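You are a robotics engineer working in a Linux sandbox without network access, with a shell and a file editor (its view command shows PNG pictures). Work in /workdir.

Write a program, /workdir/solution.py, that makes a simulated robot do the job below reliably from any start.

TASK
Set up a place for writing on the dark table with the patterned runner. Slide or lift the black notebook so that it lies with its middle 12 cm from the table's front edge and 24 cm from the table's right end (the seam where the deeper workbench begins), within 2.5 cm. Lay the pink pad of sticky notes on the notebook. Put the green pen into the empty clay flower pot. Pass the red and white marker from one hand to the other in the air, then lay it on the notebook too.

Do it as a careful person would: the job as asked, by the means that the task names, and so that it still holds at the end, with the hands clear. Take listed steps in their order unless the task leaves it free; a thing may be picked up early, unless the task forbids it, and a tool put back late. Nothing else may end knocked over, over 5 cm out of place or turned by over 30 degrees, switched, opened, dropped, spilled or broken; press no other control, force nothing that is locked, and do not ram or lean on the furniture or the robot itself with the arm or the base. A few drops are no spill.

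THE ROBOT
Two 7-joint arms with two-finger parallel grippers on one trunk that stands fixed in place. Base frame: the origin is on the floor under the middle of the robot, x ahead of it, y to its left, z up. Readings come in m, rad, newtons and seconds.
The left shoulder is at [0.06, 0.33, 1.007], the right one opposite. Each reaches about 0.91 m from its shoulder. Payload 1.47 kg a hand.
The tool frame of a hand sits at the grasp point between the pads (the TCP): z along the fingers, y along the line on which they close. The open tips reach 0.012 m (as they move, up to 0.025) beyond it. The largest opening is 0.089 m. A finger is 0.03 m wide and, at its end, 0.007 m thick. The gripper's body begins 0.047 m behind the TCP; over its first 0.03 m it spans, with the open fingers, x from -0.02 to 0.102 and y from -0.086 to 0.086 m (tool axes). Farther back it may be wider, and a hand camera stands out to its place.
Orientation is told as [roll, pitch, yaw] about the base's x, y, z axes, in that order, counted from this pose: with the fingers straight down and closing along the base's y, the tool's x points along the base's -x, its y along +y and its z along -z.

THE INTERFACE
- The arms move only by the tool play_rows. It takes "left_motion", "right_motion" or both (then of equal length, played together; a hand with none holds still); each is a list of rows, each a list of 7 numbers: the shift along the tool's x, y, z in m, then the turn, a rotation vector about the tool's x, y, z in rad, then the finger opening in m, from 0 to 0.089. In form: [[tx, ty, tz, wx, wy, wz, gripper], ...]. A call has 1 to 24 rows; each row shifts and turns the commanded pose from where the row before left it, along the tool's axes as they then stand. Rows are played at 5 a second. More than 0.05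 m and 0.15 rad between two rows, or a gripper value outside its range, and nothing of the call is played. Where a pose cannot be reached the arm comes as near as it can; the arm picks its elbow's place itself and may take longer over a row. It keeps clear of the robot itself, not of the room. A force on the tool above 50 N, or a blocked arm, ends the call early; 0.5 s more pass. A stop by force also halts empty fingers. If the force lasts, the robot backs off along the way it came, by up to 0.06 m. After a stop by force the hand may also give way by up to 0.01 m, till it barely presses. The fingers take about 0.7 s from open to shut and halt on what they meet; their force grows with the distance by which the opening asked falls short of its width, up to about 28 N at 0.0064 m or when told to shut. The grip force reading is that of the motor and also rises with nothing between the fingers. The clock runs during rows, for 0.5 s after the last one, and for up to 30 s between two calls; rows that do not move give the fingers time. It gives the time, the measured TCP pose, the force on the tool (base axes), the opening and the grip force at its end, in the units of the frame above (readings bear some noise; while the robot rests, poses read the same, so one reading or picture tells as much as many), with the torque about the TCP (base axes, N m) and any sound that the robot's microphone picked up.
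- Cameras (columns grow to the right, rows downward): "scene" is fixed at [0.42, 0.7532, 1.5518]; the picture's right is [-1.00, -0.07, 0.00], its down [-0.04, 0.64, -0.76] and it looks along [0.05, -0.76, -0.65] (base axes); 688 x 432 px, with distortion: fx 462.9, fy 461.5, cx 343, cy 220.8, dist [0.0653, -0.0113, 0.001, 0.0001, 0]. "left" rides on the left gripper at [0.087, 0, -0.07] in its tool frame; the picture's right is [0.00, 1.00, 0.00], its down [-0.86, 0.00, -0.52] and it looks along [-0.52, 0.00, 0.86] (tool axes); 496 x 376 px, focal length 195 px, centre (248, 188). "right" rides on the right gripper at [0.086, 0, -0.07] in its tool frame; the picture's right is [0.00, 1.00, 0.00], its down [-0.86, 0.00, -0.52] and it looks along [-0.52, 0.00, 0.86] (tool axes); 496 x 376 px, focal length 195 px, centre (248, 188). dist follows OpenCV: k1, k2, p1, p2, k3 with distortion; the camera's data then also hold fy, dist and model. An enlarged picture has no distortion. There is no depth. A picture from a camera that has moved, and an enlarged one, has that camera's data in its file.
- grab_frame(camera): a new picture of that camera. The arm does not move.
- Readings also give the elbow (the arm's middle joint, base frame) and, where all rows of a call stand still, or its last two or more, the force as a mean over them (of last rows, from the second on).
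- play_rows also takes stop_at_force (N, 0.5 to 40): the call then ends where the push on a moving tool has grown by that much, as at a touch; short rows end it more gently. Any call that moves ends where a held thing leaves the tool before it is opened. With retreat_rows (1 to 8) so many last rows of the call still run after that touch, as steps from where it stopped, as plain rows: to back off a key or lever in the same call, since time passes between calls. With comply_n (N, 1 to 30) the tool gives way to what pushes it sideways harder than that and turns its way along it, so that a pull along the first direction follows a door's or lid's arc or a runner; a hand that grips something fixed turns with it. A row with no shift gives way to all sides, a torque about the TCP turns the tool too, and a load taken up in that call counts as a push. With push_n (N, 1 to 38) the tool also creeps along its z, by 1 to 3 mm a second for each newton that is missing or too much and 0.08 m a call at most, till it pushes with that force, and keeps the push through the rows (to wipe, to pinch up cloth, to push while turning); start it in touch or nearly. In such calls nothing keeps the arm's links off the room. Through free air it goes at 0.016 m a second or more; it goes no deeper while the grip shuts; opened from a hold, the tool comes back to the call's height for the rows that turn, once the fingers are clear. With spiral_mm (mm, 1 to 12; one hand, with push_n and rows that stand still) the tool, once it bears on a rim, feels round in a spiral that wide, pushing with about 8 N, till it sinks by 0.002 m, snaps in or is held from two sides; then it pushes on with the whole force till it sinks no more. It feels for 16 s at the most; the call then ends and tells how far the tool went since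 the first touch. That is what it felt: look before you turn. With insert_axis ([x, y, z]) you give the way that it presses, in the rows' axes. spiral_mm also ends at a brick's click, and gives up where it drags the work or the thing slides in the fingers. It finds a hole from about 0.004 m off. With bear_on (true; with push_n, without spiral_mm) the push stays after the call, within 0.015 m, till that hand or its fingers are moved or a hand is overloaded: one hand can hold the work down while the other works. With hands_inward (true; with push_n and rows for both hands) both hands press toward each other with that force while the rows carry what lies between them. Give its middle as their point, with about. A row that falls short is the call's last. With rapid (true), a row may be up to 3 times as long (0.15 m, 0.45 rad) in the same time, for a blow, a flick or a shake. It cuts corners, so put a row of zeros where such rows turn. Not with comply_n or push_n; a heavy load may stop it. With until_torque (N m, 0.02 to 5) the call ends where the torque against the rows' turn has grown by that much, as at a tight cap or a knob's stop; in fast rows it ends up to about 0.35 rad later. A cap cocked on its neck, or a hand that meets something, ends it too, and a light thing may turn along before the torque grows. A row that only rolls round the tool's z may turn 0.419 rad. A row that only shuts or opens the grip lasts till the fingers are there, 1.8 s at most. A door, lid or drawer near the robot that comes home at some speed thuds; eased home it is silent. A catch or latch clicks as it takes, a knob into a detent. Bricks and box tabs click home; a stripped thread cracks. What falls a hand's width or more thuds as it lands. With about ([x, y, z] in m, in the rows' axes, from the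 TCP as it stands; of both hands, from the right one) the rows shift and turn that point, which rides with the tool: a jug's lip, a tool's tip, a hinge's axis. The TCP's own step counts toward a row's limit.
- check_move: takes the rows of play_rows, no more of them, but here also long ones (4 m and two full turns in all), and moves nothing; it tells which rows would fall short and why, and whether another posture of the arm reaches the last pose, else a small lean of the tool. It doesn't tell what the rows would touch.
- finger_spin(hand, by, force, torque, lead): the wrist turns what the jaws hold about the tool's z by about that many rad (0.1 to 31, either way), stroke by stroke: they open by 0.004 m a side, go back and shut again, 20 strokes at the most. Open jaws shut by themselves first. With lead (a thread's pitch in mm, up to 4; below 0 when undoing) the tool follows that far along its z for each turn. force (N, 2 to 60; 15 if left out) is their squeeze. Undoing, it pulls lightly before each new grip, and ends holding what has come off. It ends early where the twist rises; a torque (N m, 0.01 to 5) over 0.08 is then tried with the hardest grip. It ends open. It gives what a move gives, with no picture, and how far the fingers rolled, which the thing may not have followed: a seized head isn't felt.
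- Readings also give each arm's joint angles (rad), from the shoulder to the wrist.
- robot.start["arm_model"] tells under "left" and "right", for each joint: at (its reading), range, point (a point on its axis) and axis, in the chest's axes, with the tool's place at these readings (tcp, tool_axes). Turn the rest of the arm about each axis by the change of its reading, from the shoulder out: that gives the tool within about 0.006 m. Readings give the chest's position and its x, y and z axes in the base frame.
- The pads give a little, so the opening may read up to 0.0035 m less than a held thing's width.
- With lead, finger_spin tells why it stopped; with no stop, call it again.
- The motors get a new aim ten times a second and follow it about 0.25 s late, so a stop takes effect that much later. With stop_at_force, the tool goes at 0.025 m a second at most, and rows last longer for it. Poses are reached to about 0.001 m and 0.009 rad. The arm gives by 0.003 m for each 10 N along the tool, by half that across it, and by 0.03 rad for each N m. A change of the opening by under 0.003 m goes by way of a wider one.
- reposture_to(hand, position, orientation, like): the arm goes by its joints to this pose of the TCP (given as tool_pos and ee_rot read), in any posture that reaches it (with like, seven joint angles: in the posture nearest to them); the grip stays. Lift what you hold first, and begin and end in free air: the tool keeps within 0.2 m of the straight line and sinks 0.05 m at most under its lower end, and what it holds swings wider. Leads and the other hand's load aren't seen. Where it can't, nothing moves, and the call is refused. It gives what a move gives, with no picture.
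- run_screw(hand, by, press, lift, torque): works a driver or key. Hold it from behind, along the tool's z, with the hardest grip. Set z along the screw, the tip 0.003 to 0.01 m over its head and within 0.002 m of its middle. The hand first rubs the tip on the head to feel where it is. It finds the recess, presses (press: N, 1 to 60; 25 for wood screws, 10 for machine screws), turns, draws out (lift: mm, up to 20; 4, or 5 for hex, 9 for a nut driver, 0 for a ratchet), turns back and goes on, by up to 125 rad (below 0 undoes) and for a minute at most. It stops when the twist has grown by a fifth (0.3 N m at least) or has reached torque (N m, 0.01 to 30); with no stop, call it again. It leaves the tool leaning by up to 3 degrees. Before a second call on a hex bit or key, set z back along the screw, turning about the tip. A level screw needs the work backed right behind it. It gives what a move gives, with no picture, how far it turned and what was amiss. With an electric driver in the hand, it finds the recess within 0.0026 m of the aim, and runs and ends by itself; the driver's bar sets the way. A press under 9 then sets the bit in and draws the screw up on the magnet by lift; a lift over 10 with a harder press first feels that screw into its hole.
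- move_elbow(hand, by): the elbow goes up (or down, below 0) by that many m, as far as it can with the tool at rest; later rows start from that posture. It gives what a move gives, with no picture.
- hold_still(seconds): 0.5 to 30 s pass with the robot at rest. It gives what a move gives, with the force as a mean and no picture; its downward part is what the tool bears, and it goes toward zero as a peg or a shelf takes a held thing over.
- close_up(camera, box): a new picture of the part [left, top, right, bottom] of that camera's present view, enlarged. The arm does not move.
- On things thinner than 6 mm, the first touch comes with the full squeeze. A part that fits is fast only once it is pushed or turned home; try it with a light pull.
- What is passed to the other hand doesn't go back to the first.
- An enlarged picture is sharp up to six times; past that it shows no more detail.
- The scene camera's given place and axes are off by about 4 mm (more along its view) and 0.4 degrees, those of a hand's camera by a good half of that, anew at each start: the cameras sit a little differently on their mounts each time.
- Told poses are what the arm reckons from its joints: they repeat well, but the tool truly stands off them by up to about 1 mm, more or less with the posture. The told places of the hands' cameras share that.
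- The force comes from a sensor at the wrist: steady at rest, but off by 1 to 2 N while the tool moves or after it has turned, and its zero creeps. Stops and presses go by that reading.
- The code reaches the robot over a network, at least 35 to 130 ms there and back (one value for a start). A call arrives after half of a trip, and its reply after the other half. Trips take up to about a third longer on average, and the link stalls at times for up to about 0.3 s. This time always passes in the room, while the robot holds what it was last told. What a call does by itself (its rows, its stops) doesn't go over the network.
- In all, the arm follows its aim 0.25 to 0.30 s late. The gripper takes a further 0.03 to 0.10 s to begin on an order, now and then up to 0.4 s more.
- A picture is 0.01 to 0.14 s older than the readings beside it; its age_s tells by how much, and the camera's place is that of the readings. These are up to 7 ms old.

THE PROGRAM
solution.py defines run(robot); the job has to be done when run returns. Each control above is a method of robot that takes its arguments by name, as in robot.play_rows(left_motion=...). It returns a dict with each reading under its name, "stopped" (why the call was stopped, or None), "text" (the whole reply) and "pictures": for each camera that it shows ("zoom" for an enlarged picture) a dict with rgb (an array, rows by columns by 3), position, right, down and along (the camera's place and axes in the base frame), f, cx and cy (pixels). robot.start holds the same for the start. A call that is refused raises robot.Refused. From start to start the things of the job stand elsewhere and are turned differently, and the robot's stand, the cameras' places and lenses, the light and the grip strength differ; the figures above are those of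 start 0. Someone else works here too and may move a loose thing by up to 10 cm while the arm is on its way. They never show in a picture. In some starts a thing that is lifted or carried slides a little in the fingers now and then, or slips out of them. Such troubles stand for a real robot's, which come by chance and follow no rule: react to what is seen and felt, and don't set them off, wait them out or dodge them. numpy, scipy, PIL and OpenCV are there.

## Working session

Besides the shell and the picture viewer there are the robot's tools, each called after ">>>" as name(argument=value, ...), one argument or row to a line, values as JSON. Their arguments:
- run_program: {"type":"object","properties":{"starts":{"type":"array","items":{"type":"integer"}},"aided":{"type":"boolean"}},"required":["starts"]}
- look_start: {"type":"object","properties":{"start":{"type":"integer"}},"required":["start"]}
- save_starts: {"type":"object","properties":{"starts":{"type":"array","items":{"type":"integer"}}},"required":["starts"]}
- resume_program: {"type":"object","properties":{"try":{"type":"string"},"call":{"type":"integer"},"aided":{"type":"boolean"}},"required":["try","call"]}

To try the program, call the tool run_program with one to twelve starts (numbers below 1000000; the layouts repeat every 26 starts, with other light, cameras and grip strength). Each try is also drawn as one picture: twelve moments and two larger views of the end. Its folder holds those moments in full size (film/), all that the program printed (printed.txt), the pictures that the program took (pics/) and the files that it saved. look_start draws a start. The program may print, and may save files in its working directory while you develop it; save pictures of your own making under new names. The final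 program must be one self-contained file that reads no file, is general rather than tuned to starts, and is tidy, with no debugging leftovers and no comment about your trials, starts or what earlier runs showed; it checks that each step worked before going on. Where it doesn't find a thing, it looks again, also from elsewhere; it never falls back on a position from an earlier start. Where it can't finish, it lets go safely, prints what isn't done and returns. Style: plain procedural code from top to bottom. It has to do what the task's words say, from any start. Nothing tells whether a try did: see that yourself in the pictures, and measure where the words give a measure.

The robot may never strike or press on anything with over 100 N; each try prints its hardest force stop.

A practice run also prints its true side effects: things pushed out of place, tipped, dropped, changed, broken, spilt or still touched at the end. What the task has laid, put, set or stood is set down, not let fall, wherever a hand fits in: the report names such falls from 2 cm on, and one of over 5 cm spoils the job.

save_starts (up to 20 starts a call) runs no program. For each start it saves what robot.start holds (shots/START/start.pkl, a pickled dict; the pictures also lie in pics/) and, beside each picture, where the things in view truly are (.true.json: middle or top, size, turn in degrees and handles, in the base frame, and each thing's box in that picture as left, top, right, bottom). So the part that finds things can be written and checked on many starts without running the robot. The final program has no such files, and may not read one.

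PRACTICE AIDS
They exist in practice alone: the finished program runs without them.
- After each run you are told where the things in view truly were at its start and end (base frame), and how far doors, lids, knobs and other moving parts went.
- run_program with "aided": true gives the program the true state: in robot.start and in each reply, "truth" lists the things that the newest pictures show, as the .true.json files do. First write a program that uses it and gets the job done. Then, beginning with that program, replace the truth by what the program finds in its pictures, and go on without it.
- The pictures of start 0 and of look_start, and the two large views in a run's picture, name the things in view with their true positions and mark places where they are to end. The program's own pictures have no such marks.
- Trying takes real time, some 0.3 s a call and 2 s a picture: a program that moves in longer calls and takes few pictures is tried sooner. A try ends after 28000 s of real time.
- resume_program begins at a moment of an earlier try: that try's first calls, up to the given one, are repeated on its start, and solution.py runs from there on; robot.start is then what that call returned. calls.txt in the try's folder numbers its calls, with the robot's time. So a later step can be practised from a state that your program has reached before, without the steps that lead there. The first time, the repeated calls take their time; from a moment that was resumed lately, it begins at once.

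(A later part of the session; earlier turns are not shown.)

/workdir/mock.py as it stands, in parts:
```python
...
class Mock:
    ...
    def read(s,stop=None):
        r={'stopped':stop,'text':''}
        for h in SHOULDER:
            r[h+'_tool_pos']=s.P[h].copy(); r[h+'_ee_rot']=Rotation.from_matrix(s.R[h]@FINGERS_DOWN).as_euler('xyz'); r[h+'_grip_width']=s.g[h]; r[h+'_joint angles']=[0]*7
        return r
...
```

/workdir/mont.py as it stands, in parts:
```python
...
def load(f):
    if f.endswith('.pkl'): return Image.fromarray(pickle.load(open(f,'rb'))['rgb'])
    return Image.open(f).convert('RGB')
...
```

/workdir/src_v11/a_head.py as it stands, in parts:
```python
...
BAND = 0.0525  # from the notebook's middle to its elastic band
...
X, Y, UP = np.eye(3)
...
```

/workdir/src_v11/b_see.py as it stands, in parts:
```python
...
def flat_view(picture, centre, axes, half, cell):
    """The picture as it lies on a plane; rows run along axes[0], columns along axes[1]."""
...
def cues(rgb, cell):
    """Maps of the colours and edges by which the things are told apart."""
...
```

>>> run_program(
  starts=[23,25,2,3,5,6,11,13,16,24],
  aided=true,
)

```text
start 23: the program ran to its end; ended at 300 s after 176 calls; force stops 0; side effects: none; picture: runs/012_start23/film.png
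truly, at the start (base frame, m): black notebook middle [0.5, 0.121, 0.909], turned 0.0 degrees; dark table top top [0.54, -0.17, 0.9], turned -90.0 degrees; sticky notes middle [0.638, 0.179, 0.905], turned -67.0 degrees; pen middle [0.554, 0.374, 0.905], turned -28.0 degrees; clay plant pot middle [0.727, 0.01, 0.95], turned 90.0 degrees; marker pen middle [0.754, -0.228, 0.909], turned 102.0 degrees; notebook cover middle [0.501, 0.121, 0.917], turned to -0.0 degrees (shut 0.0, open 178.0); elastic band middle [0.553, 0.121, 0.918], slid to -0.0 (shut 0.0, open 0.029); hex driver middle [0.566, 0.442, 0.908], turned -86.0 degrees
truly, at the end (base frame, m): black notebook middle [0.571, -0.15, 0.909], turned 0.0 degrees; dark table top top [0.54, -0.17, 0.9], turned -90.0 degrees; sticky notes middle [0.567, -0.101, 0.923], turned -91.0 degrees; pen middle [0.737, 0.0, 0.965], turned 119.0 degrees; clay plant pot middle [0.727, 0.01, 0.95], turned 90.0 degrees; marker pen middle [0.575, -0.198, 0.927], turned 1.0 degrees; hex driver middle [0.566, 0.442, 0.908], turned -86.0 degrees; hex driver middle [0.565, 0.461, 0.908], turned -88.0 degrees; hex driver middle [0.564, 0.48, 0.908], turned -88.0 degrees; bottle opener middle [0.505, -0.346, 0.906], turned -146.0 degrees; hex driver middle [0.563, 0.499, 0.908], turned -88.0 degrees; key ring middle [0.536, -0.325, 0.903], turned to -0.5 degrees (shut -5.0, open 150.0); red battery lead middle [0.72, 0.42, 0.992]; black battery lead middle [0.725, 0.419, 0.995]; pack A yellow plug middle [0.722, 0.476, 0.992], turned 7.0 degrees; notebook cover middle [0.572, -0.15, 0.917], turned to -0.0 degrees (shut 0.0, open 178.0)
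truly, parts that move: notebook cover turns from 0 (shut) to 178 (open) degrees: -0 at the start, -0 to -0 on the way, -0 at the end; elastic band slides from 0 (shut) to 29 (open) mm: -0 at the start, -0 to 0.9 on the way, 0.9 at the end; key ring turns from -5 (shut) to 150 (open) degrees: -0.5 at the start, -0.5 to -0.5 on the way, -0.5 at the end; carton outer flap turns from 0 (shut) to 110 (open) degrees: 112 at the start, 112 to 112 on the way, 112 at the end; carton inner flap turns from 0 (shut) to 110 (open) degrees: 122 at the start, 107 to 122 on the way, 122 at the end; toadstool garden turns from 0 (shut) to 360 (open) degrees: -0 at the start, -0 to -0 on the way, -0 at the end; winding key turns from 0 (shut) to 190 (open) degrees: -0 at the start, -0 to -0 on the way, -0 at the end; carton outer flap turns from 0 (shut) to 110 (open) degrees: 112 at the start, 112 to 112 on the way, 112 at the end

start 25: the program ran to its end; ended at 301 s after 187 calls; force stops 0; side effects: none; picture: runs/012_start25/film.png
truly, at the start (base frame, m): black notebook middle [0.5, 0.171, 0.909], turned 0.0 degrees; dark table top top [0.54, -0.12, 0.9], turned -90.0 degrees; sticky notes middle [0.66, 0.198, 0.905], turned 86.0 degrees; pen middle [0.571, 0.363, 0.905], turned -115.0 degrees; clay plant pot middle [0.712, -0.012, 0.95], turned 2.0 degrees; marker pen middle [0.768, -0.287, 0.909], turned 119.0 degrees; notebook cover middle [0.501, 0.171, 0.917], turned to -0.0 degrees (shut 0.0, open 178.0)
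truly, at the end (base frame, m): black notebook middle [0.575, -0.099, 0.909], turned 0.0 degrees; dark table top top [0.54, -0.12, 0.9], turned -90.0 degrees; sticky notes middle [0.554, -0.046, 0.923], turned 91.0 degrees; pen middle [0.718, -0.024, 0.966], turned 116.0 degrees; clay plant pot middle [0.712, -0.012, 0.95], turned 2.0 degrees; marker pen middle [0.579, -0.132, 0.927], turned 2.0 degrees; hex driver middle [0.566, 0.492, 0.908], turned -86.0 degrees; hex driver middle [0.565, 0.511, 0.908], turned -88.0 degrees; hex driver middle [0.564, 0.53, 0.908], turned -88.0 degrees; bottle opener middle [0.505, -0.296, 0.906], turned -146.0 degrees; hex driver middle [0.563, 0.549, 0.908], turned -88.0 degrees; key ring middle [0.536, -0.275, 0.903], turned to -0.5 degrees (shut -5.0, open 150.0); red battery lead middle [0.72, 0.47, 0.992]; black battery lead middle [0.725, 0.469, 0.995]; narrow battery strap middle [0.687, 0.351, 0.903], turned -95.0 degrees; battery pack middle [0.724, 0.449, 0.937], turned -75.0 degrees
truly, parts that move: notebook cover turns from 0 (shut) to 178 (open) degrees: -0 at the start, -0 to -0 on the way, -0 at the end; elastic band slides from 0 (shut) to 29 (open) mm: -0 at the start, -0 to 0.7 on the way, 0.7 at the end; key ring turns from -5 (shut) to 150 (open) degrees: -0.5 at the start, -0.5 to -0.5 on the way, -0.5 at the end; carton outer flap turns from 0 (shut) to 110 (open) degrees: 112 at the start, 112 to 112 on the way, 112 at the end; carton inner flap turns from 0 (shut) to 110 (open) degrees: 122 at the start, 107 to 122 on the way, 122 at the end; toadstool garden turns from 0 (shut) to 360 (open) degrees: -0 at the start, -0 to -0 on the way, -0 at the end; winding key turns from 0 (shut) to 190 (open) degrees: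 -0 at the start, -0 to -0 on the way, -0 at the end; carton outer flap turns from 0 (shut) to 110 (open) degrees: 112 at the start, 112 to 112 on the way, 112 at the end
Trying again to slide the notebook to its place: the notebook seems to have been moved
Trying again to put the pen into the pot: the pen is not in the left hand

start 2: the program ran to its end; ended at 275 s after 168 calls; force stops 0; side effects: none; picture: runs/012_start2/film.png
truly, at the start (base frame, m): black notebook middle [0.5, 0.071, 0.909], turned 0.0 degrees; dark table top top [0.54, -0.22, 0.9], turned -90.0 degrees; sticky notes middle [0.635, 0.105, 0.905], turned 88.0 degrees; pen middle [0.546, 0.331, 0.905], turned -15.0 degrees; clay plant pot middle [0.661, -0.018, 0.95], turned 99.0 degrees; marker pen middle [0.676, -0.212, 0.909], turned 84.0 degrees; notebook cover middle [0.501, 0.071, 0.917], turned to -0.0 degrees (shut 0.0, open 178.0); bottle opener middle [0.505, -0.396, 0.906], turned -146.0 degrees; elastic band middle [0.552, 0.071, 0.918], slid to -0.0 (shut 0.0, open 0.029)
truly, at the end (base frame, m): black notebook middle [0.568, -0.207, 0.909], turned 0.0 degrees; dark table top top [0.54, -0.22, 0.9], turned -90.0 degrees; sticky notes middle [0.563, -0.157, 0.923], turned 90.0 degrees; pen middle [0.67, -0.029, 0.965], turned 118.0 degrees; clay plant pot middle [0.661, -0.018, 0.95], turned 99.0 degrees; marker pen middle [0.571, -0.246, 0.927], turned 18.0 degrees; bottle opener middle [0.505, -0.396, 0.906], turned -146.0 degrees; hex driver middle [0.564, 0.431, 0.908], turned -88.0 degrees; hex driver middle [0.565, 0.411, 0.908], turned -88.0 degrees; hex driver middle [0.562, 0.45, 0.908], turned -88.0 degrees; hex driver middle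 [0.566, 0.393, 0.908], turned -86.0 degrees; notebook cover middle [0.57, -0.207, 0.917], turned to -0.0 degrees (shut 0.0, open 178.0); red battery lead middle [0.72, 0.37, 0.992]; black battery lead middle [0.725, 0.369, 0.995]; balance lead middle [0.726, 0.36, 0.979]; elastic band middle [0.621, -0.206, 0.918], slid to 0.0 (shut 0.0, open 0.029)
truly, parts that move: notebook cover turns from 0 (shut) to 178 (open) degrees: -0 at the start, -0 to -0 on the way, -0 at the end; elastic band slides from 0 (shut) to 29 (open) mm: -0 at the start, -0 to -0 on the way, 0 at the end; carton outer flap turns from 0 (shut) to 110 (open) degrees: 112 at the start, 112 to 112 on the way, 112 at the end; carton inner flap turns from 0 (shut) to 110 (open) degrees: 122 at the start, 122 to 122 on the way, 122 at the end; carton inner flap turns from 0 (shut) to 110 (open) degrees: 107 at the start, 107 to 107 on the way, 107 at the end; key ring turns from -5 (shut) to 150 (open) degrees: -0.5 at the start, -0.5 to -0.5 on the way, -0.5 at the end; carton inner flap turns from 0 (shut) to 110 (open) degrees: 122 at the start, 107 to 122 on the way, 107 at the end; toadstool garden turns from 0 (shut) to 360 (open) degrees: -0 at the start, -0 to -0 on the way, -0 at the end

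start 3: the program ran to its end; ended at 261 s after 157 calls; force stops 0; side effects: none; picture: runs/012_start3/film.png
truly, at the start (base frame, m): black notebook middle [0.5, 0.071, 0.909], turned 0.0 degrees; dark table top top [0.54, -0.22, 0.9], turned -90.0 degrees; sticky notes middle [0.669, 0.137, 0.905], turned 168.0 degrees; pen middle [0.578, 0.258, 0.905], turned -121.0 degrees; clay plant pot middle [0.674, -0.006, 0.95], turned 120.0 degrees; marker pen middle [0.684, -0.193, 0.909], turned 80.0 degrees; notebook cover middle [0.501, 0.071, 0.917], turned to -0.0 degrees (shut 0.0, open 178.0); elastic band middle [0.553, 0.071, 0.918], slid to -0.0 (shut 0.0, open 0.029); hex driver middle [0.566, 0.392, 0.908], turned -86.0 degrees; key ring middle [0.536, -0.375, 0.903], turned to -0.5 degrees (shut -5.0, open 150.0); bottle opener middle [0.505, -0.396, 0.906], turned -146.0 degrees; hex driver middle [0.565, 0.411, 0.908], turned -88.0 degrees; hex driver middle [0.564, 0.43, 0.908], turned -88.0 degrees
truly, at the end (base frame, m): black notebook middle [0.572, -0.193, 0.909], turned 0.0 degrees; dark table top top [0.54, -0.22, 0.9], turned -90.0 degrees; sticky notes middle [0.567, -0.133, 0.923], turned -180.0 degrees; pen middle [0.683, -0.017, 0.965], turned 116.0 degrees; clay plant pot middle [0.674, -0.006, 0.95], turned 120.0 degrees; marker pen middle [0.574, -0.236, 0.928], turned -165.0 degrees; bottle opener middle [0.505, -0.396, 0.906], turned -146.0 degrees; hex driver middle [0.564, 0.43, 0.908], turned -88.0 degrees; hex driver middle [0.565, 0.411, 0.908], turned -88.0 degrees; hex driver middle [0.563, 0.449, 0.908], turned -88.0 degrees; hex driver middle [0.566, 0.392, 0.908], turned -86.0 degrees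; key ring middle [0.536, -0.375, 0.903], turned to -0.5 degrees (shut -5.0, open 150.0); nut bag middle [0.499, 0.656, 0.929], turned -43.0 degrees; pack A yellow plug middle [0.722, 0.426, 0.992], turned 7.0 degrees; red battery lead middle [0.72, 0.37, 0.992]; notebook cover middle [0.573, -0.193, 0.917], turned to -0.0 degrees (shut 0.0, open 178.0)
truly, parts that move: notebook cover turns from 0 (shut) to 178 (open) degrees: -0 at the start, -0 to -0 on the way, -0 at the end; elastic band slides from 0 (shut) to 29 (open) mm: -0 at the start, -0 to -0 on the way, 0 at the end; key ring turns from -5 (shut) to 150 (open) degrees: -0.5 at the start, -0.5 to -0.5 on the way, -0.5 at the end; carton outer flap turns from 0 (shut) to 110 (open) degrees: 112 at the start, 112 to 112 on the way, 112 at the end; carton inner flap turns from 0 (shut) to 110 (open) degrees: 122 at the start, 107 to 122 on the way, 107 at the end; toadstool garden turns from 0 (shut) to 360 (open) degrees: -0 at the start, -0 to -0 on the way, -0 at the end; carton inner flap turns from 0 (shut) to 110 (open) degrees: 122 at the start, 122 to 122 on the way, 122 at the end; carton inner flap turns from 0 (shut) to 110 (open) degrees: 107 at the start, 107 to 107 on the way, 107 at the end

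start 5: the program ran to its end; ended at 284 s after 166 calls; force stops 0; side effects: none; picture: runs/012_start5/film.png
truly, at the start (base frame, m): black notebook middle [0.5, 0.071, 0.909], turned 0.0 degrees; dark table top top [0.54, -0.22, 0.9], turned -90.0 degrees; sticky notes middle [0.68, 0.099, 0.905], turned -85.0 degrees; pen middle [0.525, 0.249, 0.905], turned 19.0 degrees; clay plant pot middle [0.7, -0.02, 0.95], turned -90.0 degrees; marker pen middle [0.738, -0.239, 0.909], turned 64.0 degrees; notebook cover middle [0.501, 0.071, 0.917], turned to -0.0 degrees (shut 0.0, open 178.0)
truly, at the end (base frame, m): black notebook middle [0.569, -0.198, 0.909], turned 1.0 degrees; dark table top top [0.54, -0.22, 0.9], turned -90.0 degrees; sticky notes middle [0.566, -0.148, 0.923], turned -89.0 degrees; pen middle [0.706, -0.035, 0.966], turned -70.0 degrees; clay plant pot middle [0.7, -0.02, 0.95], turned -90.0 degrees; marker pen middle [0.572, -0.242, 0.929], turned -165.0 degrees; bottle opener middle [0.505, -0.396, 0.906], turned -146.0 degrees; hex driver middle [0.564, 0.431, 0.908], turned -88.0 degrees; hex driver middle [0.565, 0.411, 0.908], turned -88.0 degrees; hex driver middle [0.562, 0.45, 0.908], turned -88.0 degrees; hex driver middle [0.566, 0.393, 0.908], turned -86.0 degrees; notebook cover middle [0.571, -0.198, 0.917], turned to -0.0 degrees (shut 0.0, open 178.0); red battery lead middle [0.72, 0.37, 0.992]; black battery lead middle [0.725, 0.369, 0.995]; balance lead middle [0.726, 0.36, 0.979]; elastic band middle [0.622, -0.198, 0.918], slid to 0.0 (shut 0.0, open 0.029)
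truly, parts that move: notebook cover turns from 0 (shut) to 178 (open) degrees: -0 at the start, -0 to -0 on the way, -0 at the end; carton outer flap turns from 0 (shut) to 110 (open) degrees: 112 at the start, 112 to 112 on the way, 112 at the end; elastic band slides from 0 (shut) to 29 (open) mm: -0 at the start, -0 to -0 on the way, 0 at the end; carton inner flap turns from 0 (shut) to 110 (open) degrees: 122 at the start, 122 to 122 on the way, 122 at the end; carton inner flap turns from 0 (shut) to 110 (open) degrees: 107 at the start, 107 to 107 on the way, 107 at the end; key ring turns from -5 (shut) to 150 (open) degrees: -0.5 at the start, -0.5 to -0.5 on the way, -0.5 at the end; carton inner flap turns from 0 (shut) to 110 (open) degrees: 122 at the start, 107 to 122 on the way, 122 at the end; toadstool garden turns from 0 (shut) to 360 (open) degrees: -0 at the start, -0 to -0 on the way, -0 at the end
Trying again to slide the notebook to its place: the notebook seems to have been moved

start 6: the program ran to its end; ended at 284 s after 169 calls; force stops 0; side effects: none; picture: runs/012_start6/film.png
truly, at the start (base frame, m): black notebook middle [0.5, 0.171, 0.909], turned 0.0 degrees; dark table top top [0.54, -0.12, 0.9], turned -90.0 degrees; sticky notes middle [0.65, 0.23, 0.905], turned -90.0 degrees; pen middle [0.556, 0.368, 0.905], turned 96.0 degrees; clay plant pot middle [0.7, 0.08, 0.95], turned -90.0 degrees; marker pen middle [0.751, -0.288, 0.909], turned 88.0 degrees; bottle opener middle [0.505, -0.296, 0.906], turned -146.0 degrees; notebook cover middle [0.501, 0.171, 0.917], turned to -0.0 degrees (shut 0.0, open 178.0); elastic band middle [0.552, 0.171, 0.918], slid to -0.0 (shut 0.0, open 0.029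)
truly, at the end (base frame, m): black notebook middle [0.571, -0.097, 0.909], turned -1.0 degrees; dark table top top [0.54, -0.12, 0.9], turned -90.0 degrees; sticky notes middle [0.57, -0.049, 0.923], turned -90.0 degrees; pen middle [0.702, 0.066, 0.965], turned 109.0 degrees; clay plant pot middle [0.7, 0.08, 0.95], turned -90.0 degrees; marker pen middle [0.576, -0.151, 0.928], turned 0.0 degrees; hex driver middle [0.566, 0.493, 0.908], turned -86.0 degrees; hex driver middle [0.565, 0.511, 0.908], turned -88.0 degrees; hex driver middle [0.564, 0.531, 0.908], turned -88.0 degrees; bottle opener middle [0.505, -0.296, 0.906], turned -146.0 degrees; hex driver middle [0.562, 0.55, 0.908], turned -88.0 degrees; key ring middle [0.537, -0.275, 0.903], turned to -0.5 degrees (shut -5.0, open 150.0); red battery lead middle [0.72, 0.47, 0.992]; black battery lead middle [0.725, 0.469, 0.995]; balance lead middle [0.726, 0.46, 0.979]; narrow battery strap middle [0.687, 0.351, 0.903], turned -95.0 degrees
truly, parts that move: notebook cover turns from 0 (shut) to 178 (open) degrees: -0 at the start, -0 to -0 on the way, -0 at the end; elastic band slides from 0 (shut) to 29 (open) mm: -0 at the start, -0 to 0.4 on the way, 0.4 at the end; carton outer flap turns from 0 (shut) to 110 (open) degrees: 112 at the start, 112 to 112 on the way, 112 at the end; carton inner flap turns from 0 (shut) to 110 (open) degrees: 122 at the start, 107 to 122 on the way, 122 at the end; toadstool garden turns from 0 (shut) to 360 (open) degrees: -0 at the start, -0 to -0 on the way, -0 at the end; key ring turns from -5 (shut) to 150 (open) degrees: -0.5 at the start, -0.5 to -0.5 on the way, -0.5 at the end; winding key turns from 0 (shut) to 190 (open) degrees: -0 at the start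, -0 to -0 on the way, -0 at the end; carton inner flap turns from 0 (shut) to 110 (open) degrees: 107 at the start, 107 to 107 on the way, 107 at the end

start 11: the program ran to its end; ended at 338 s after 194 calls; force stops 0; side effects: none; picture: runs/012_start11/film.png
truly, at the start (base frame, m): black notebook middle [0.5, 0.121, 0.909], turned 0.0 degrees; dark table top top [0.54, -0.17, 0.9], turned -90.0 degrees; sticky notes middle [0.661, 0.184, 0.905], turned -21.0 degrees; pen middle [0.606, 0.323, 0.905], turned -41.0 degrees; clay plant pot middle [0.741, -0.087, 0.95], turned -171.0 degrees; marker pen middle [0.728, -0.226, 0.909], turned 31.0 degrees; notebook cover middle [0.501, 0.121, 0.917], turned to -0.0 degrees (shut 0.0, open 178.0); elastic band middle [0.553, 0.121, 0.918], slid to -0.0 (shut 0.0, open 0.029)
truly, at the end (base frame, m): black notebook middle [0.573, -0.148, 0.909], turned -1.0 degrees; dark table top top [0.54, -0.17, 0.9], turned -90.0 degrees; sticky notes middle [0.568, -0.099, 0.923], turned -1.0 degrees; pen middle [0.746, -0.099, 0.966], turned 109.0 degrees; clay plant pot middle [0.741, -0.087, 0.95], turned -171.0 degrees; marker pen middle [0.572, -0.203, 0.929], turned 178.0 degrees; hex driver middle [0.566, 0.442, 0.908], turned -86.0 degrees; hex driver middle [0.565, 0.461, 0.908], turned -88.0 degrees; hex driver middle [0.564, 0.48, 0.908], turned -88.0 degrees; bottle opener middle [0.505, -0.346, 0.906], turned -146.0 degrees; hex driver middle [0.563, 0.499, 0.908], turned -88.0 degrees; key ring middle [0.536, -0.325, 0.903], turned to -0.5 degrees (shut -5.0, open 150.0); red battery lead middle [0.72, 0.42, 0.992]; black battery lead middle [0.725, 0.419, 0.995]; pack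 A yellow plug middle [0.722, 0.476, 0.992], turned 7.0 degrees; notebook cover middle [0.574, -0.148, 0.917], turned to -0.0 degrees (shut 0.0, open 178.0)
truly, parts that move: notebook cover turns from 0 (shut) to 178 (open) degrees: -0 at the start, -0 to -0 on the way, -0 at the end; elastic band slides from 0 (shut) to 29 (open) mm: -0 at the start, -0 to -0 on the way, 0 at the end; key ring turns from -5 (shut) to 150 (open) degrees: -0.5 at the start, -0.5 to -0.5 on the way, -0.5 at the end; carton outer flap turns from 0 (shut) to 110 (open) degrees: 112 at the start, 112 to 112 on the way, 112 at the end; carton inner flap turns from 0 (shut) to 110 (open) degrees: 122 at the start, 107 to 122 on the way, 122 at the end; toadstool garden turns from 0 (shut) to 360 (open) degrees: -0 at the start, -0 to -0 on the way, -0 at the end; winding key turns from 0 (shut) to 190 (open) degrees: -0 at the start, -0 to -0 on the way, -0 at the end; carton outer flap turns from 0 (shut) to 110 (open) degrees: 112 at the start, 112 to 112 on the way, 112 at the end
Trying again to lay the pad on the notebook: the pad is not in the left hand

start 13: the program ran to its end; ended at 379 s after 232 calls; force stops 0; side effects: none; picture: runs/012_start13/film.png
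truly, at the start (base frame, m): black notebook middle [0.55, 0.121, 0.909], turned 0.0 degrees; dark table top top [0.59, -0.17, 0.9], turned -90.0 degrees; sticky notes middle [0.7, 0.18, 0.905], turned -90.0 degrees; pen middle [0.581, 0.302, 0.905], turned -137.0 degrees; clay plant pot middle [0.706, 0.067, 0.95], turned 89.0 degrees; marker pen middle [0.776, -0.151, 0.909], turned -155.0 degrees; notebook cover middle [0.551, 0.121, 0.917], turned to -0.0 degrees (shut 0.0, open 178.0); bottle opener middle [0.555, -0.346, 0.906], turned -146.0 degrees; elastic band middle [0.603, 0.121, 0.918], slid to -0.0 (shut 0.0, open 0.029); key ring middle [0.586, -0.325, 0.903], turned to -0.5 degrees (shut -5.0, open 150.0)
truly, at the end (base frame, m): black notebook middle [0.623, -0.148, 0.909], turned 1.0 degrees; dark table top top [0.59, -0.17, 0.9], turned -90.0 degrees; sticky notes middle [0.618, -0.097, 0.923], turned -89.0 degrees; pen middle [0.713, 0.056, 0.966], turned 118.0 degrees; clay plant pot middle [0.706, 0.067, 0.95], turned 89.0 degrees; marker pen middle [0.625, -0.201, 0.929], turned -163.0 degrees; hex driver middle [0.616, 0.442, 0.908], turned -86.0 degrees; bottle opener middle [0.555, -0.346, 0.906], turned -146.0 degrees; key ring middle [0.586, -0.325, 0.903], turned to -0.5 degrees (shut -5.0, open 150.0)
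truly, parts that move: notebook cover turns from 0 (shut) to 178 (open) degrees: -0 at the start, -0 to -0 on the way, -0 at the end; elastic band slides from 0 (shut) to 29 (open) mm: -0 at the start, -0 to -0 on the way, 0 at the end; key ring turns from -5 (shut) to 150 (open) degrees: -0.5 at the start, -0.5 to -0.5 on the way, -0.5 at the end; carton outer flap turns from 0 (shut) to 110 (open) degrees: 112 at the start, 112 to 112 on the way, 112 at the end; carton inner flap turns from 0 (shut) to 110 (open) degrees: 122 at the start, 107 to 122 on the way, 107 at the end; toadstool garden turns from 0 (shut) to 360 (open) degrees: -0 at the start, -0 to -0 on the way, -0 at the end; carton inner flap turns from 0 (shut) to 110 (open) degrees: 122 at the start, 122 to 122 on the way, 122 at the end; carton inner flap turns from 0 (shut) to 110 (open) degrees: 107 at the start, 107 to 107 on the way, 107 at the end
Trying again to slide the notebook to its place: the notebook seems to have been moved
Trying again to slide the notebook to its place: the notebook seems to have been moved
Trying again to put the pen into the pot: the pen is not in the left hand

start 16: the program ran to its end; ended at 277 s after 166 calls; force stops 0; side effects: none; picture: runs/012_start16/film.png
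truly, at the start (base frame, m): black notebook middle [0.5, 0.121, 0.909], turned 0.0 degrees; dark table top top [0.54, -0.17, 0.9], turned -90.0 degrees; sticky notes middle [0.67, 0.166, 0.905], turned 70.0 degrees; pen middle [0.599, 0.344, 0.905], turned 7.0 degrees; clay plant pot middle [0.719, -0.015, 0.95], turned 3.0 degrees; marker pen middle [0.717, -0.307, 0.909], turned -115.0 degrees; notebook cover middle [0.501, 0.121, 0.917], turned to -0.0 degrees (shut 0.0, open 178.0); elastic band middle [0.553, 0.121, 0.918], slid to -0.0 (shut 0.0, open 0.029); hex driver middle [0.566, 0.442, 0.908], turned -86.0 degrees
truly, at the end (base frame, m): black notebook middle [0.571, -0.145, 0.909], turned 0.0 degrees; dark table top top [0.54, -0.17, 0.9], turned -90.0 degrees; sticky notes middle [0.566, -0.093, 0.923], turned 90.0 degrees; pen middle [0.73, -0.026, 0.965], turned 122.0 degrees; clay plant pot middle [0.719, -0.015, 0.95], turned 3.0 degrees; marker pen middle [0.571, -0.201, 0.929], turned 179.0 degrees; hex driver middle [0.566, 0.442, 0.908], turned -86.0 degrees; bottle opener middle [0.505, -0.346, 0.906], turned -146.0 degrees; red battery lead middle [0.72, 0.42, 0.992]; black battery lead middle [0.725, 0.419, 0.995]; pack A white balance plug middle [0.72, 0.434, 0.978], turned 15.0 degrees; notebook cover middle [0.572, -0.145, 0.917], turned to -0.0 degrees (shut 0.0, open 178.0); red battery lead middle [0.758, 0.428, 0.996]; battery pack middle [0.724, 0.399, 0.937], turned -75.0 degrees
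truly, parts that move: notebook cover turns from 0 (shut) to 178 (open) degrees: -0 at the start, -0 to -0 on the way, -0 at the end; elastic band slides from 0 (shut) to 29 (open) mm: -0 at the start, -0 to -0 on the way, 0 at the end; carton outer flap turns from 0 (shut) to 110 (open) degrees: 112 at the start, 112 to 112 on the way, 112 at the end; carton inner flap turns from 0 (shut) to 110 (open) degrees: 122 at the start, 107 to 122 on the way, 122 at the end; toadstool garden turns from 0 (shut) to 360 (open) degrees: -0 at the start, -0 to -0 on the way, -0 at the end; key ring turns from -5 (shut) to 150 (open) degrees: -0.5 at the start, -0.5 to -0.5 on the way, -0.5 at the end; carton inner flap turns from 0 (shut) to 110 (open) degrees: 122 at the start, 122 to 122 on the way, 122 at the end; carton inner flap turns from 0 (shut) to 110 (open) degrees: 107 at the start, 107 to 107 on the way, 107 at the end

start 24: the program ran to its end; ended at 302 s after 176 calls; force stops 0; side effects: none; picture: runs/012_start24/film.png
truly, at the start (base frame, m): black notebook middle [0.55, 0.121, 0.909], turned 0.0 degrees; dark table top top [0.59, -0.17, 0.9], turned -90.0 degrees; sticky notes middle [0.7, 0.18, 0.905], turned -90.0 degrees; pen middle [0.638, 0.326, 0.905], turned -108.0 degrees; clay plant pot middle [0.728, 0.054, 0.95], turned -93.0 degrees; marker pen middle [0.822, -0.259, 0.909], turned 79.0 degrees; notebook cover middle [0.551, 0.121, 0.917], turned to -0.0 degrees (shut 0.0, open 178.0)
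truly, at the end (base frame, m): black notebook middle [0.62, -0.151, 0.909], turned 0.0 degrees; dark table top top [0.59, -0.17, 0.9], turned -90.0 degrees; sticky notes middle [0.616, -0.1, 0.923], turned -90.0 degrees; pen middle [0.736, 0.043, 0.966], turned 114.0 degrees; clay plant pot middle [0.728, 0.054, 0.95], turned -93.0 degrees; marker pen middle [0.623, -0.196, 0.929], turned -166.0 degrees; hex driver middle [0.616, 0.442, 0.908], turned -86.0 degrees; hex driver middle [0.615, 0.461, 0.908], turned -88.0 degrees; bottle opener middle [0.555, -0.346, 0.906], turned -146.0 degrees; hex driver middle [0.614, 0.48, 0.908], turned -88.0 degrees; hex driver middle [0.613, 0.499, 0.908], turned -88.0 degrees; key ring middle [0.586, -0.325, 0.903], turned to -0.5 degrees (shut -5.0, open 150.0); nut bag middle [0.549, 0.706, 0.929], turned -43.0 degrees
truly, parts that move: notebook cover turns from 0 (shut) to 178 (open) degrees: -0 at the start, -0 to -0 on the way, -0 at the end; carton outer flap turns from 0 (shut) to 110 (open) degrees: 112 at the start, 112 to 112 on the way, 112 at the end; elastic band slides from 0 (shut) to 29 (open) mm: -0 at the start, -0 to -0 on the way, 0 at the end; carton inner flap turns from 0 (shut) to 110 (open) degrees: 122 at the start, 107 to 122 on the way, 107 at the end; key ring turns from -5 (shut) to 150 (open) degrees: -0.5 at the start, -0.5 to -0.5 on the way, -0.5 at the end; toadstool garden turns from 0 (shut) to 360 (open) degrees: -0 at the start, -0 to -0 on the way, -0 at the end; winding key turns from 0 (shut) to 190 (open) degrees: -0 at the start, -0 to -0 on the way, -0 at the end; carton inner flap turns from 0 (shut) to 110 (open) degrees: 122 at the start, 122 to 122 on the way, 122 at the end
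```

```bash
cd /workdir && cp -r src src_v12 && python3 S.py runs/012_*
```

```text
== runs/012_start11 real 393.7178678512573 touch None
259 TRUE pad [0.661, 0.183, 0.905] -21.0 0 INHAND [ 1 -1 38]
260 !! glide Error('the pad is not in the left hand')
337 TRUE pad [0.569, -0.099, 0.949] -1.0 0 INHAND [1 0 8]
592 TRUE marker [0.561, -0.207, 1.02] 74.0 37 INHAND [ 4 -2 34]
606 has_slid  right pic31 -> True
== runs/012_start13 real 444.61510038375854 touch None
238 TRUE notebook [0.575, 0.105, 0.909] 1.0 0 MOVED [ 25 -16   0] turn 1
249 !! draw_notebook Error('the notebook seems to have been moved')
279 !! draw_notebook Error('the notebook seems to have been moved')
399 TRUE pad [0.571, 0.021, 0.951] -89.0 8 INHAND [2 0 8]
508 TRUE pen [0.621, 0.259, 0.906] 163.0 108 INHAND [-45  14  29]
509 !! glide Error('the pen is not in the left hand')
806 TRUE marker [0.625, -0.201, 0.929] -163.0 90 MOVED [ 1 -2 -4] turn 1
== runs/012_start16 real 339.41050124168396 touch None
391 TRUE pen [0.645, 0.042, 1.008] 109.0 73 INHAND [-7  0 -1]
== runs/012_start2 real 375.6205143928528 touch None
513 TRUE marker [0.673, -0.212, 0.943] 84.0 1 INHAND [9 0 3]
== runs/012_start23 real 373.17799496650696 touch None
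54 #22 t 27.1 [0.5497, 0.2178, 1.1997] w 0.0887 F [8.5, 1.2, 0.6] q [-0.1, 0.1, 0.1, 1.3, 0.5, 1.7, -1.
60 #25 t 30.2 [0.4597, 0.2015, 1.1703] w 0.0887 F [10.5, 2.0, -0.7] q [-0.3, -0.6, 0.5, 2.1, 0.2, 1.2, 
66 #28 t 33.4 [0.5612, 0.1188, 1.1704] w 0.0887 F [8.5, 1.6, -0.3] q [-0.1, 0.5, 1.0, 0.9, -0.6, 1.9, 1
95 #31 t 42.6 [0.3607, 0.4212, 1.1998] w 0.0887 F [8.7, 0.5, 0.2] q [-0.9, -0.5, 0.4, 1.8, 0.2, 1.8, 0.
227 #68 t 113.1 [0.6094, 0.1298, 1.1037] w 0.0887 F [8.7, 1.5, -0.9] q [-0.2, 0.6, 1.1, 1.2, -0.8, 1.7, 
241 #71 t 116.3 [0.638, 0.1793, 0.9641] w 0.0887 F [10.3, 0.3, 0.5] q [-0.5, 0.8, 1.2, 1.4, -0.7, 1.4, 1
247 #73 t 117.7 [0.6373, 0.1792, 0.9416] w 0.0887 F [10.5, 0.5, 0.3] q [-0.6, 0.8, 1.2, 1.5, -0.8, 1.4, 
273 #80 t 129.0 [0.5672, -0.1003, 0.9396] w 0.076 F [0.6, -0.7, 8.1] q [0.2, 1.0, 1.1, 1.0, -0.8, 1.5, 1
350 #99 t 162.6 [0.5176, 0.395, 0.9704] w 0.0887 F [-8.2, -0.5, 0.0] q [-0.3, -0.0, 0.2, 2.1, 0.0, 1.1, 
356 #101 t 164.1 [0.5189, 0.3956, 0.9495] w 0.032 F [-8.1, -0.2, 0.3] q [-0.3, -0.0, 0.2, 2.1, -0.0, 1.0
520 TRUE marker [0.752, -0.229, 0.943] 102.0 1 INHAND [10  0  0]
585 TRUE marker [0.575, -0.198, 0.927] 1.0 54 MOVED [ 0  6 -3] turn 1
== runs/012_start24 real 374.13637042045593 touch None
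575 TRUE marker [0.623, -0.196, 0.929] -166.0 108 MOVED [ 1 -5 -5] turn -1
== runs/012_start25 real 407.6381628513336 touch None
131 TRUE notebook [0.533, 0.128, 0.909] 0.0 0 MOVED [ 33 -43   0] turn 0
142 !! draw_notebook Error('the notebook seems to have been moved')
353 TRUE pen [0.566, 0.32, 0.906] -141.0 90 INHAND [  1 -53  35]
354 !! glide Error('the pen is not in the left hand')
464 TRUE pen [0.666, 0.07, 1.012] 120.0 85 INHAND [10  0  2]
639 TRUE marker [0.579, -0.132, 0.927] 2.0 54 MOVED [ 0  6 -3] turn 2
== runs/012_start3 real 359.60256266593933 touch None
543 TRUE marker [0.574, -0.236, 0.928] -165.0 126 MOVED [ 1 -5 -4] turn 1
== runs/012_start5 real 406.0777163505554 touch None
128 TRUE notebook [0.544, 0.023, 0.909] 0.0 0 MOVED [ 44 -48   0] turn 0
139 !! draw_notebook Error('the notebook seems to have been moved')
401 TRUE pen [0.659, 0.058, 1.008] -60.0 68 INHAND [8 1 0]
579 TRUE marker [0.572, -0.242, 0.929] -165.0 108 MOVED [ 0 -4 -2] turn 0
== runs/012_start6 real 351.0621955394745 touch None
```

View /workdir/runs/012_start13/film.png

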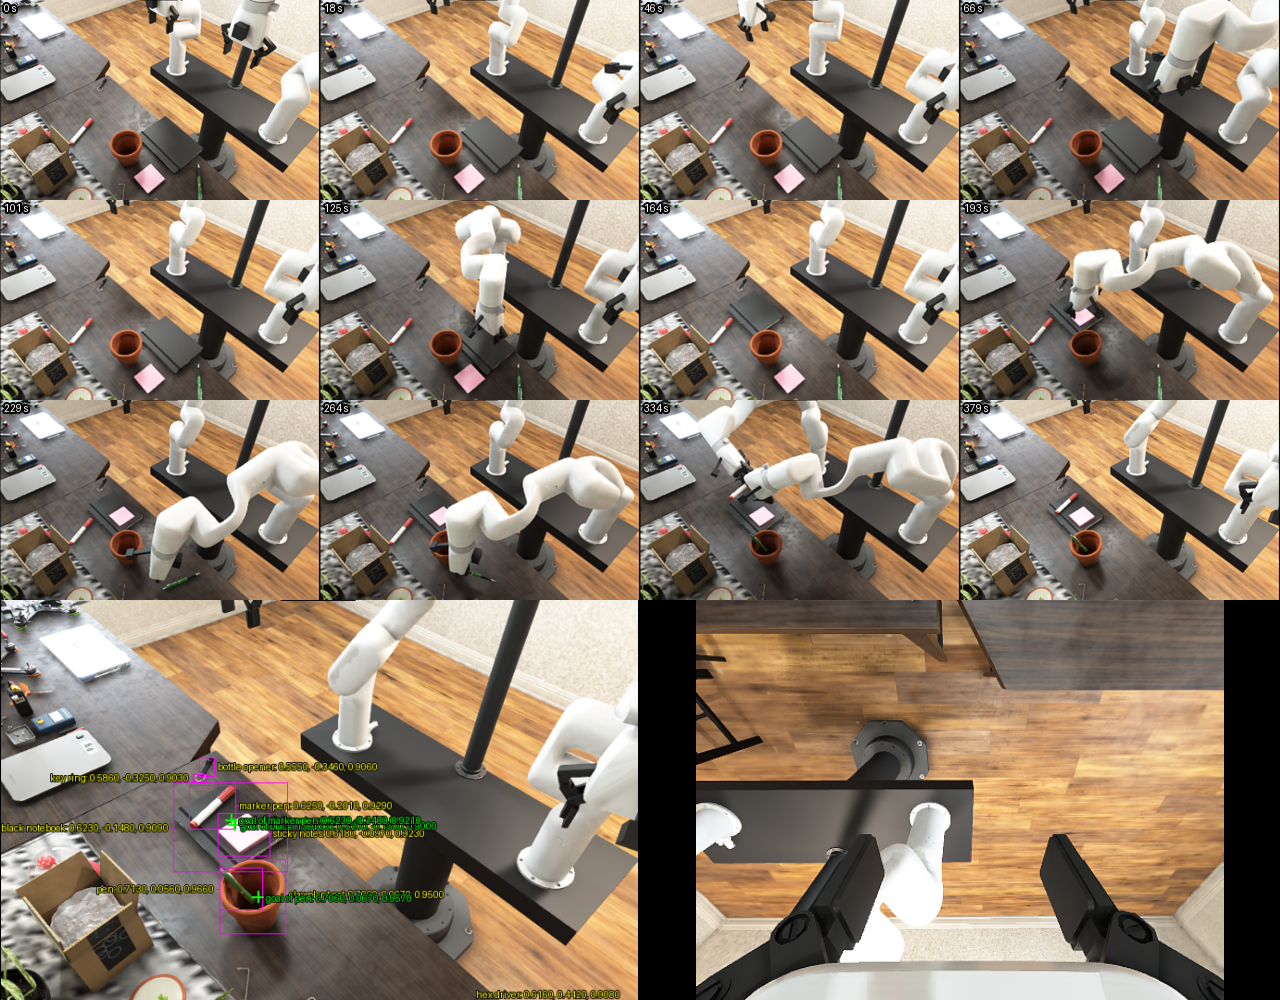

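```bash
cd /workdir && grep -n "^ *#" runs/012_start23/log.txt | sed 's/  */ /g; s/ q .*//' | awk 'NR<=40' | cut -c1-110; echo; ./L 012_start13 215,330 120
```

```text
10: #2 t 3.1 [0.3593, 0.4198, 1.2003] w 0.0887 F [6.4, 0.1, 0.1]
14: #3 t 5.1 [0.3603, 0.4202, 1.1994] w 0.0887 F [5.9, 0.3, 0.2]
17: #5 t 7.3 [0.5396, -0.2007, 1.1712] w 0.0887 F [-0.5, -0.6, 0.5]
23: #8 t 10.5 [0.5503, -0.2695, 1.198] w 0.0887 F [-0.9, -0.5, 0.0]
29: #11 t 13.6 [0.4601, -0.2998, 1.1701] w 0.0887 F [-0.6, -0.6, -0.2]
35: #14 t 16.9 [0.5595, -0.1493, 1.169] w 0.0887 F [-0.7, -0.7, 0.1]
43: #17 t 20.1 [0.3597, -0.4205, 1.2003] w 0.0887 F [-0.3, -0.5, 0.2]
48: #19 t 23.1 [0.5404, 0.2012, 1.1717] w 0.0887 F [3.2, 0.1, 0.5]
54: #22 t 27.1 [0.5497, 0.2178, 1.1997] w 0.0887 F [8.5, 1.2, 0.6]
60: #25 t 30.2 [0.4597, 0.2015, 1.1703] w 0.0887 F [10.5, 2.0, -0.7]
66: #28 t 33.4 [0.5612, 0.1188, 1.1704] w 0.0887 F [8.5, 1.6, -0.3]
95: #31 t 42.6 [0.3607, 0.4212, 1.1998] w 0.0887 F [8.7, 0.5, 0.2]
116: #33 t 55.2 [0.4428, 0.1224, 1.1052] w 0.0887 F [-0.8, -0.4, -0.1]
128: #36 t 62.3 [0.5009, 0.1208, 0.9692] w 0.0749 F [-0.8, -0.3, -0.3]
132: #37 t 65.2 [0.5009, 0.1219, 0.9354] w 0.0749 F [0.4, 0.3, 1.0]
135: #39 t 66.2 [0.5011, 0.1217, 0.9347] w 0.0763 F [-1.6, -1.5, 8.4]
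137: #40 t 67.8 [0.489, 0.0979, 0.9355] w 0.076 F [-0.1, -1.1, 3.3]
139: #41 t 68.8 [0.489, 0.098, 0.9354] w 0.076 F [0.2, -1.6, 3.1]
140: #42 t 74.2 [0.4934, -0.1143, 0.934] w 0.0769 F [-5.0, 3.4, 14.1]
142: #43 t 76.6 [0.5691, -0.1543, 0.9337] w 0.0769 F [-5.0, 1.4, 11.8]
147: #44 t 77.7 [0.5696, -0.1581, 0.939] w 0.074 F [-0.4, 0.0, 0.1]
148: #45 t 78.7 [0.5695, -0.1582, 0.9381] w 0.074 F [0.1, -0.1, 0.0]
149: #46 t 80.4 [0.569, -0.1548, 0.9831] w 0.074 F [0.2, -0.1, -0.3]
155: #48 t 82.0 [0.5143, -0.1584, 1.1057] w 0.0887 F [-0.7, 0.1, 0.2]
171: #51 t 88.2 [0.5786, -0.1323, 0.969] w 0.0749 F [-0.1, -0.1, -0.1]
175: #52 t 90.9 [0.5787, -0.1319, 0.9356] w 0.0752 F [-0.2, -0.5, 1.0]
178: #54 t 92.0 [0.5787, -0.1321, 0.9347] w 0.0763 F [-3.3, -1.3, 9.5]
180: #55 t 93.7 [0.5693, -0.1545, 0.9344] w 0.0763 F [2.2, 4.7, 10.4]
185: #56 t 94.7 [0.5681, -0.1566, 0.9361] w 0.074 F [-0.7, -0.2, 1.7]
186: #57 t 95.7 [0.5684, -0.1567, 0.9359] w 0.0752 F [0.2, -0.1, 0.1]
187: #58 t 97.3 [0.5686, -0.1548, 0.985] w 0.0752 F [0.0, -0.4, -0.1]
193: #60 t 98.8 [0.5097, -0.1593, 1.1022] w 0.0887 F [0.2, -0.3, -0.5]
206: #63 t 103.1 [0.5142, -0.1496, 1.1063] w 0.0887 F [0.3, 0.4, 0.1]
222: #66 t 109.8 [0.3588, -0.4198, 1.199] w 0.0887 F [0.0, -0.2, -0.3]
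227: #68 t 113.1 [0.6094, 0.1298, 1.1037] w 0.0887 F [8.7, 1.5, -0.9]
241: #71 t 116.3 [0.638, 0.1793, 0.9641] w 0.0887 F [10.3, 0.3, 0.5]
247: #73 t 117.7 [0.6373, 0.1792, 0.9416] w 0.0887 F [10.5, 0.5, 0.3]
250: #74 t 119.5 [0.6377, 0.1783, 0.9187] w 0.0887 F [0.1, 0.1, 0.1]
254: #75 t 121.1 [0.6377, 0.1783, 0.9188] w 0.076 F [0.3, 0.4, 0.2]
257: #76 t 122.3 [0.6375, 0.1798, 0.9534] w 0.076 F [-0.3, 0.3, -0.4]

find notebook right
 park left
 travel right [.491 .121 1.1045 180 0 20] [.455 .120 1.1102 180 -20 20] [.410 .050 1.0971 180 -20 40]
 #62 t 104.3 [.492,.122,1.1051] w .088 F [-0.8,0.1,-0.1] q [0.4,0.4,0.8,1.3,-0.6,1.4,1.1] 
 -> 0
 -> {notebook [.550 .121 .917] [1.0000 .000 .000] .839 .900}
draw_notebook 
 park left
 travel right [.525 .121 .970 180 0 0]
 #65 t 111.9 [.525,.121,.970] w .074 F [-1.1,1.2,-1.1] q [0.3,0.8,0.8,1.1,-0.5,1.5,1.0] 
 TRUE notebook [0.575,0.105,0.909] 1.0 0 MOVED [ 25 -16 0] turn 1
 -> 0
 glide right ([.525 .121 .927 180 0 0]) .004 {'stop_at_force': 3}
 #66 t 114.7 [.524,.122,.935] w .075 F [-0.3,-0.5,1.3] q [0.3,0.8,0.8,1.2,-0.5,1.4,1.0] stop 11: the force on the tool c
 -> True
 withdraw right {'up': 0.05}
 #68 t 117.1 [.524,.121,.984] w .074 F [-0.1,-0.3,0.2] q [0.4,0.8,0.8,1.0,-0.5,1.5,1.0] 
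!! draw_notebook RuntimeError('the notebook seems to have been moved')
find notebook right
 park left
 travel right [.492 .121 1.1045 180 0 20] [.448 .099 1.1102 200 -20 20] [.411 .051 1.0971 180 -20 40]
 #70 t 118.7 [.492,.122,1.1044] w .088 F [-0.1,-0.5,0.7] q [0.4,0.4,0.7,1.3,-0.6,1.4,1.1] 
 -> 0
 -> {notebook [.576 .105 .917] [1.0000 .008 .000] .808 .900}
draw_notebook 
 park left
 travel right [.551 .115 .970 180 0 0]
 #73 t 124.6 [.550,.115,.969] w .074 F [0.0,0.3,-0.4] q [0.4,0.8,0.7,0.9,-0.5,1.5,0.9] 
 -> 0
 glide right ([.551 .115 .927 180 0 0]) .004 {'stop_at_force': 3}
 #74 t 127.4 [.553,.115,.935] w .074 F [0.1,-0.8,0.5] q [0.4,0.9,0.7,1.0,-0.5,1.4,1.0] stop 11: the force on the tool ch
 -> True
 withdraw right {'up': 0.05}
 #76 t 129.2 [.552,.115,.984] w .074 F [0.1,-0.1,0.1] q [0.4,0.9,0.7,0.9,-0.5,1.6,0.9] 
!! draw_notebook RuntimeError('the notebook seems to have been moved')
find notebook right
 park left
 travel right [.518 .105 1.1045 180 0 20] [.472 .084 1.1102 200 -20 20] [.443 -.016 1.0905 240 0 40]
 #78 t 130.7 [.518,.105,1.1026] w .088 F [0.5,-0.4,-0.9] q [0.4,0.4,0.7,1.2,-0.6,1.4,1.0] 
 -> 0
 -> {notebook [.576 .105 .917] [1.0000 .008 .000] .805 .900}
draw_notebook 
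 park left
 travel right [.551 .115 .970 180 0 0]
 #81 t 136.4 [.552,.115,.972] w .074 F [0.1,-0.4,0.0] q [0.4,0.8,0.7,0.9,-0.5,1.5,0.9] 
 -> 0
 glide right ([.551 .115 .927 180 0 0]) .004 {'stop_at_force': 3}
 #82 t 139.4 [.551,.115,.935] w .075 F [-0.6,-0.3,1.0] q [0.4,0.8,0.7,1.1,-0.5,1.4,1.0] stop 12: the force on the tool c
 -> True
 #84 t 140.4 [.551,0.116,.934] w .075 F [-2.1,-2.0,8.9] q [0.4,0.8,0.7,1.1,-0.5,1.4,1.0] 
 #85 t 145.8 [.528,-.102,.933] w .077 F [0.2,5.7,12.5] q [-0.2,0.3,0.7,1.9,-0.2,1.0,0.6] 
 TRUE notebook [0.555,-0.107,0.909] 2.0 0 MOVED [ -20 -212 0] turn 1
 #86 t 148.2 [.598,-.142,.934] w .076 F [-4.1,2.0,11.7] q [-0.2,0.4,0.7,1.7,-0.3,1.1,0.5] 
 TRUE notebook [0.623,-0.148,0.909] 1.0 0 MOVED [ 68 -41 0] turn -1
 withdraw right {'up': 0.05}
 #87 t 149.2 [.597,-.146,.936] w .074 F [0.2,0.3,0.7] q [-0.2,0.4,0.6,1.7,-0.3,1.2,0.5] stop 3: the held thing left the 
 #88 t 150.2 [.597,-.146,.935] w .074 F [-0.2,0.0,0.2] q [-0.2,0.4,0.6,1.7,-0.3,1.2,0.5] 
 #89 t 151.8 [.597,-.143,.984] w .074 F [-0.1,0.0,0.0] q [-0.2,0.4,0.7,1.6,-0.2,1.3,0.5] 
find notebook right
 park left
 travel right [.564 -.156 1.1045 180 0 20] [.608 -.215 1.1300 340 0 0] [.435 -.175 1.0971 200 -20 40]
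 #91 t 153.4 [.563,-.156,1.1049] w .088 F [-0.2,0.0,0.6] q [-0.3,-0.1,0.7,1.8,-0.1,1.1,0.4] 
 -> 0
```

```bash
cd /workdir && sed -n 240,310p runs/012_start13/log.txt | grep snap; cat t14.py | head -40; grep -n "^ *#" runs/011_start23/log.txt | sed 's/  */ /g; s/ q .*//' | awk 'NR<=12' | cut -c1-110
```

```text
  snap right 18
  snap right 19
  snap right 20
  snap right 21
  snap right 22
# false hits of the whole-table search
import sys,pickle,glob,time
from multiprocessing import Pool
exec(''.join(open('src/'+f).read() for f in('a_head.py','b_see.py','c_plan.py','d_move.py','e_look.py')))
N={'notebook':'black notebook','pad':'sticky notes','pen':'pen','marker':'marker pen','pot':'clay plant pot'}
for k in SEARCH: SEARCH[k]=(SEARCH[k][0],0.05)
def one(d):
    F=sorted(glob.glob(d+'/p[0-9]*.pkl')); seen=set(); worst={}
    c=np.r_[np.array(pickle.load(open(F[7],'rb'))['truth']['black notebook']['centre'][:2])-[.05,.511],.9]
    for f in F:
        p=pickle.load(open(f,'rb')); key=tuple(np.round(p['position']/.04))
        if key in seen or p['position'][2]<1.15: continue
        seen.add(key)
        for k in sys.argv[1].split(','):
            w={'reading':p['reading'],'corner':c,'table axes':np.eye(3),'things':{}}
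            if N[k] in p['truth'] and spot(w,p,k):
                t=w['things'][k]
                if np.linalg.norm((t['middle']-p['truth'][N[k]]['centre'])[:2])>.06 and p['truth'][N[k]]['centre'][2]<.96: worst.setdefault(k,[]).append((round(t['score'],2),f[-6:-4],np.round(t['middle']-c,2)[:2].tolist()))
    return d,{k:max(v) for k,v in worst.items()}
with Pool(2) as P:
    for r in P.imap(one,sys.argv[2:]): print(*r,flush=True)
10: #2 t 3.0 [0.3591, 0.4204, 1.2002] w 0.0887 F [6.0, 0.1, 0.3]
13: #3 t 5.1 [0.3601, 0.4201, 1.1992] w 0.0887 F [6.0, 0.2, 0.2]
16: #5 t 7.4 [0.5398, -0.2001, 1.1694] w 0.0887 F [-0.6, -0.3, 0.2]
21: #8 t 10.6 [0.5505, -0.2705, 1.2002] w 0.0887 F [-0.4, -0.3, 0.1]
26: #11 t 13.7 [0.4598, -0.2995, 1.1699] w 0.0887 F [-0.7, -0.5, -0.3]
31: #14 t 17.0 [0.5605, -0.1498, 1.1696] w 0.0887 F [-0.6, -0.7, -0.2]
38: #17 t 20.0 [0.359, -0.4207, 1.2006] w 0.0887 F [-0.3, -0.7, 0.1]
42: #19 t 22.3 [0.5411, 0.2004, 1.1698] w 0.0887 F [3.2, -0.1, 0.5]
47: #22 t 25.4 [0.5494, 0.2197, 1.1997] w 0.0887 F [8.6, 1.2, 0.3]
52: #25 t 28.5 [0.4602, 0.2003, 1.1693] w 0.0887 F [10.7, 2.2, -0.1]
57: #28 t 31.6 [0.5599, 0.1194, 1.1693] w 0.0887 F [8.5, 1.1, -0.2]
85: #31 t 38.0 [0.3608, 0.4215, 1.2002] w 0.0887 F [9.0, 0.5, 0.0]
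```

```bash
cd /workdir && cat > /tmp/b1.py <<'EOF'
import pickle,sys
exec(''.join(open('src/'+f).read() for f in('a_head.py','b_see.py','c_plan.py','d_move.py','e_look.py')))
ims=[]
for n in (20,22):
    p=pickle.load(open('runs/012_start13/p%03d.pkl'%n,'rb'))
    nb={'middle':np.array([.576,.105,.917]),'along':np.array([1,.008,0])}
    axes = (nb["along"], np.cross(UP, nb["along"]))
    rgb, inside = flat_view(p, nb["middle"] + BAND * axes[0], axes, (20, 123), 0.001)
    st=cues(rgb,0.001)['stripe']*inside
    s=cv2.blur(st[:,23:-23],(1,4))[14:27]
    print([s[:, first:first + 15].mean(1).max() for first in (0, 93, 186)])
    im=np.vstack([rgb,np.dstack([st]*3)]); im=cv2.resize((im*255).astype(np.uint8),(496,164))
    ims.append(np.vstack([p['rgb'],im]))
cv2.imwrite('/tmp/b1.png',np.hstack(ims)[...,::-1])
EOF
python3 /tmp/b1.py
```

```text
[np.float32(0.31666666), np.float32(1.0), np.float32(0.9810427)]
[np.float32(0.23333333), np.float32(1.0), np.float32(0.8264977)]
```

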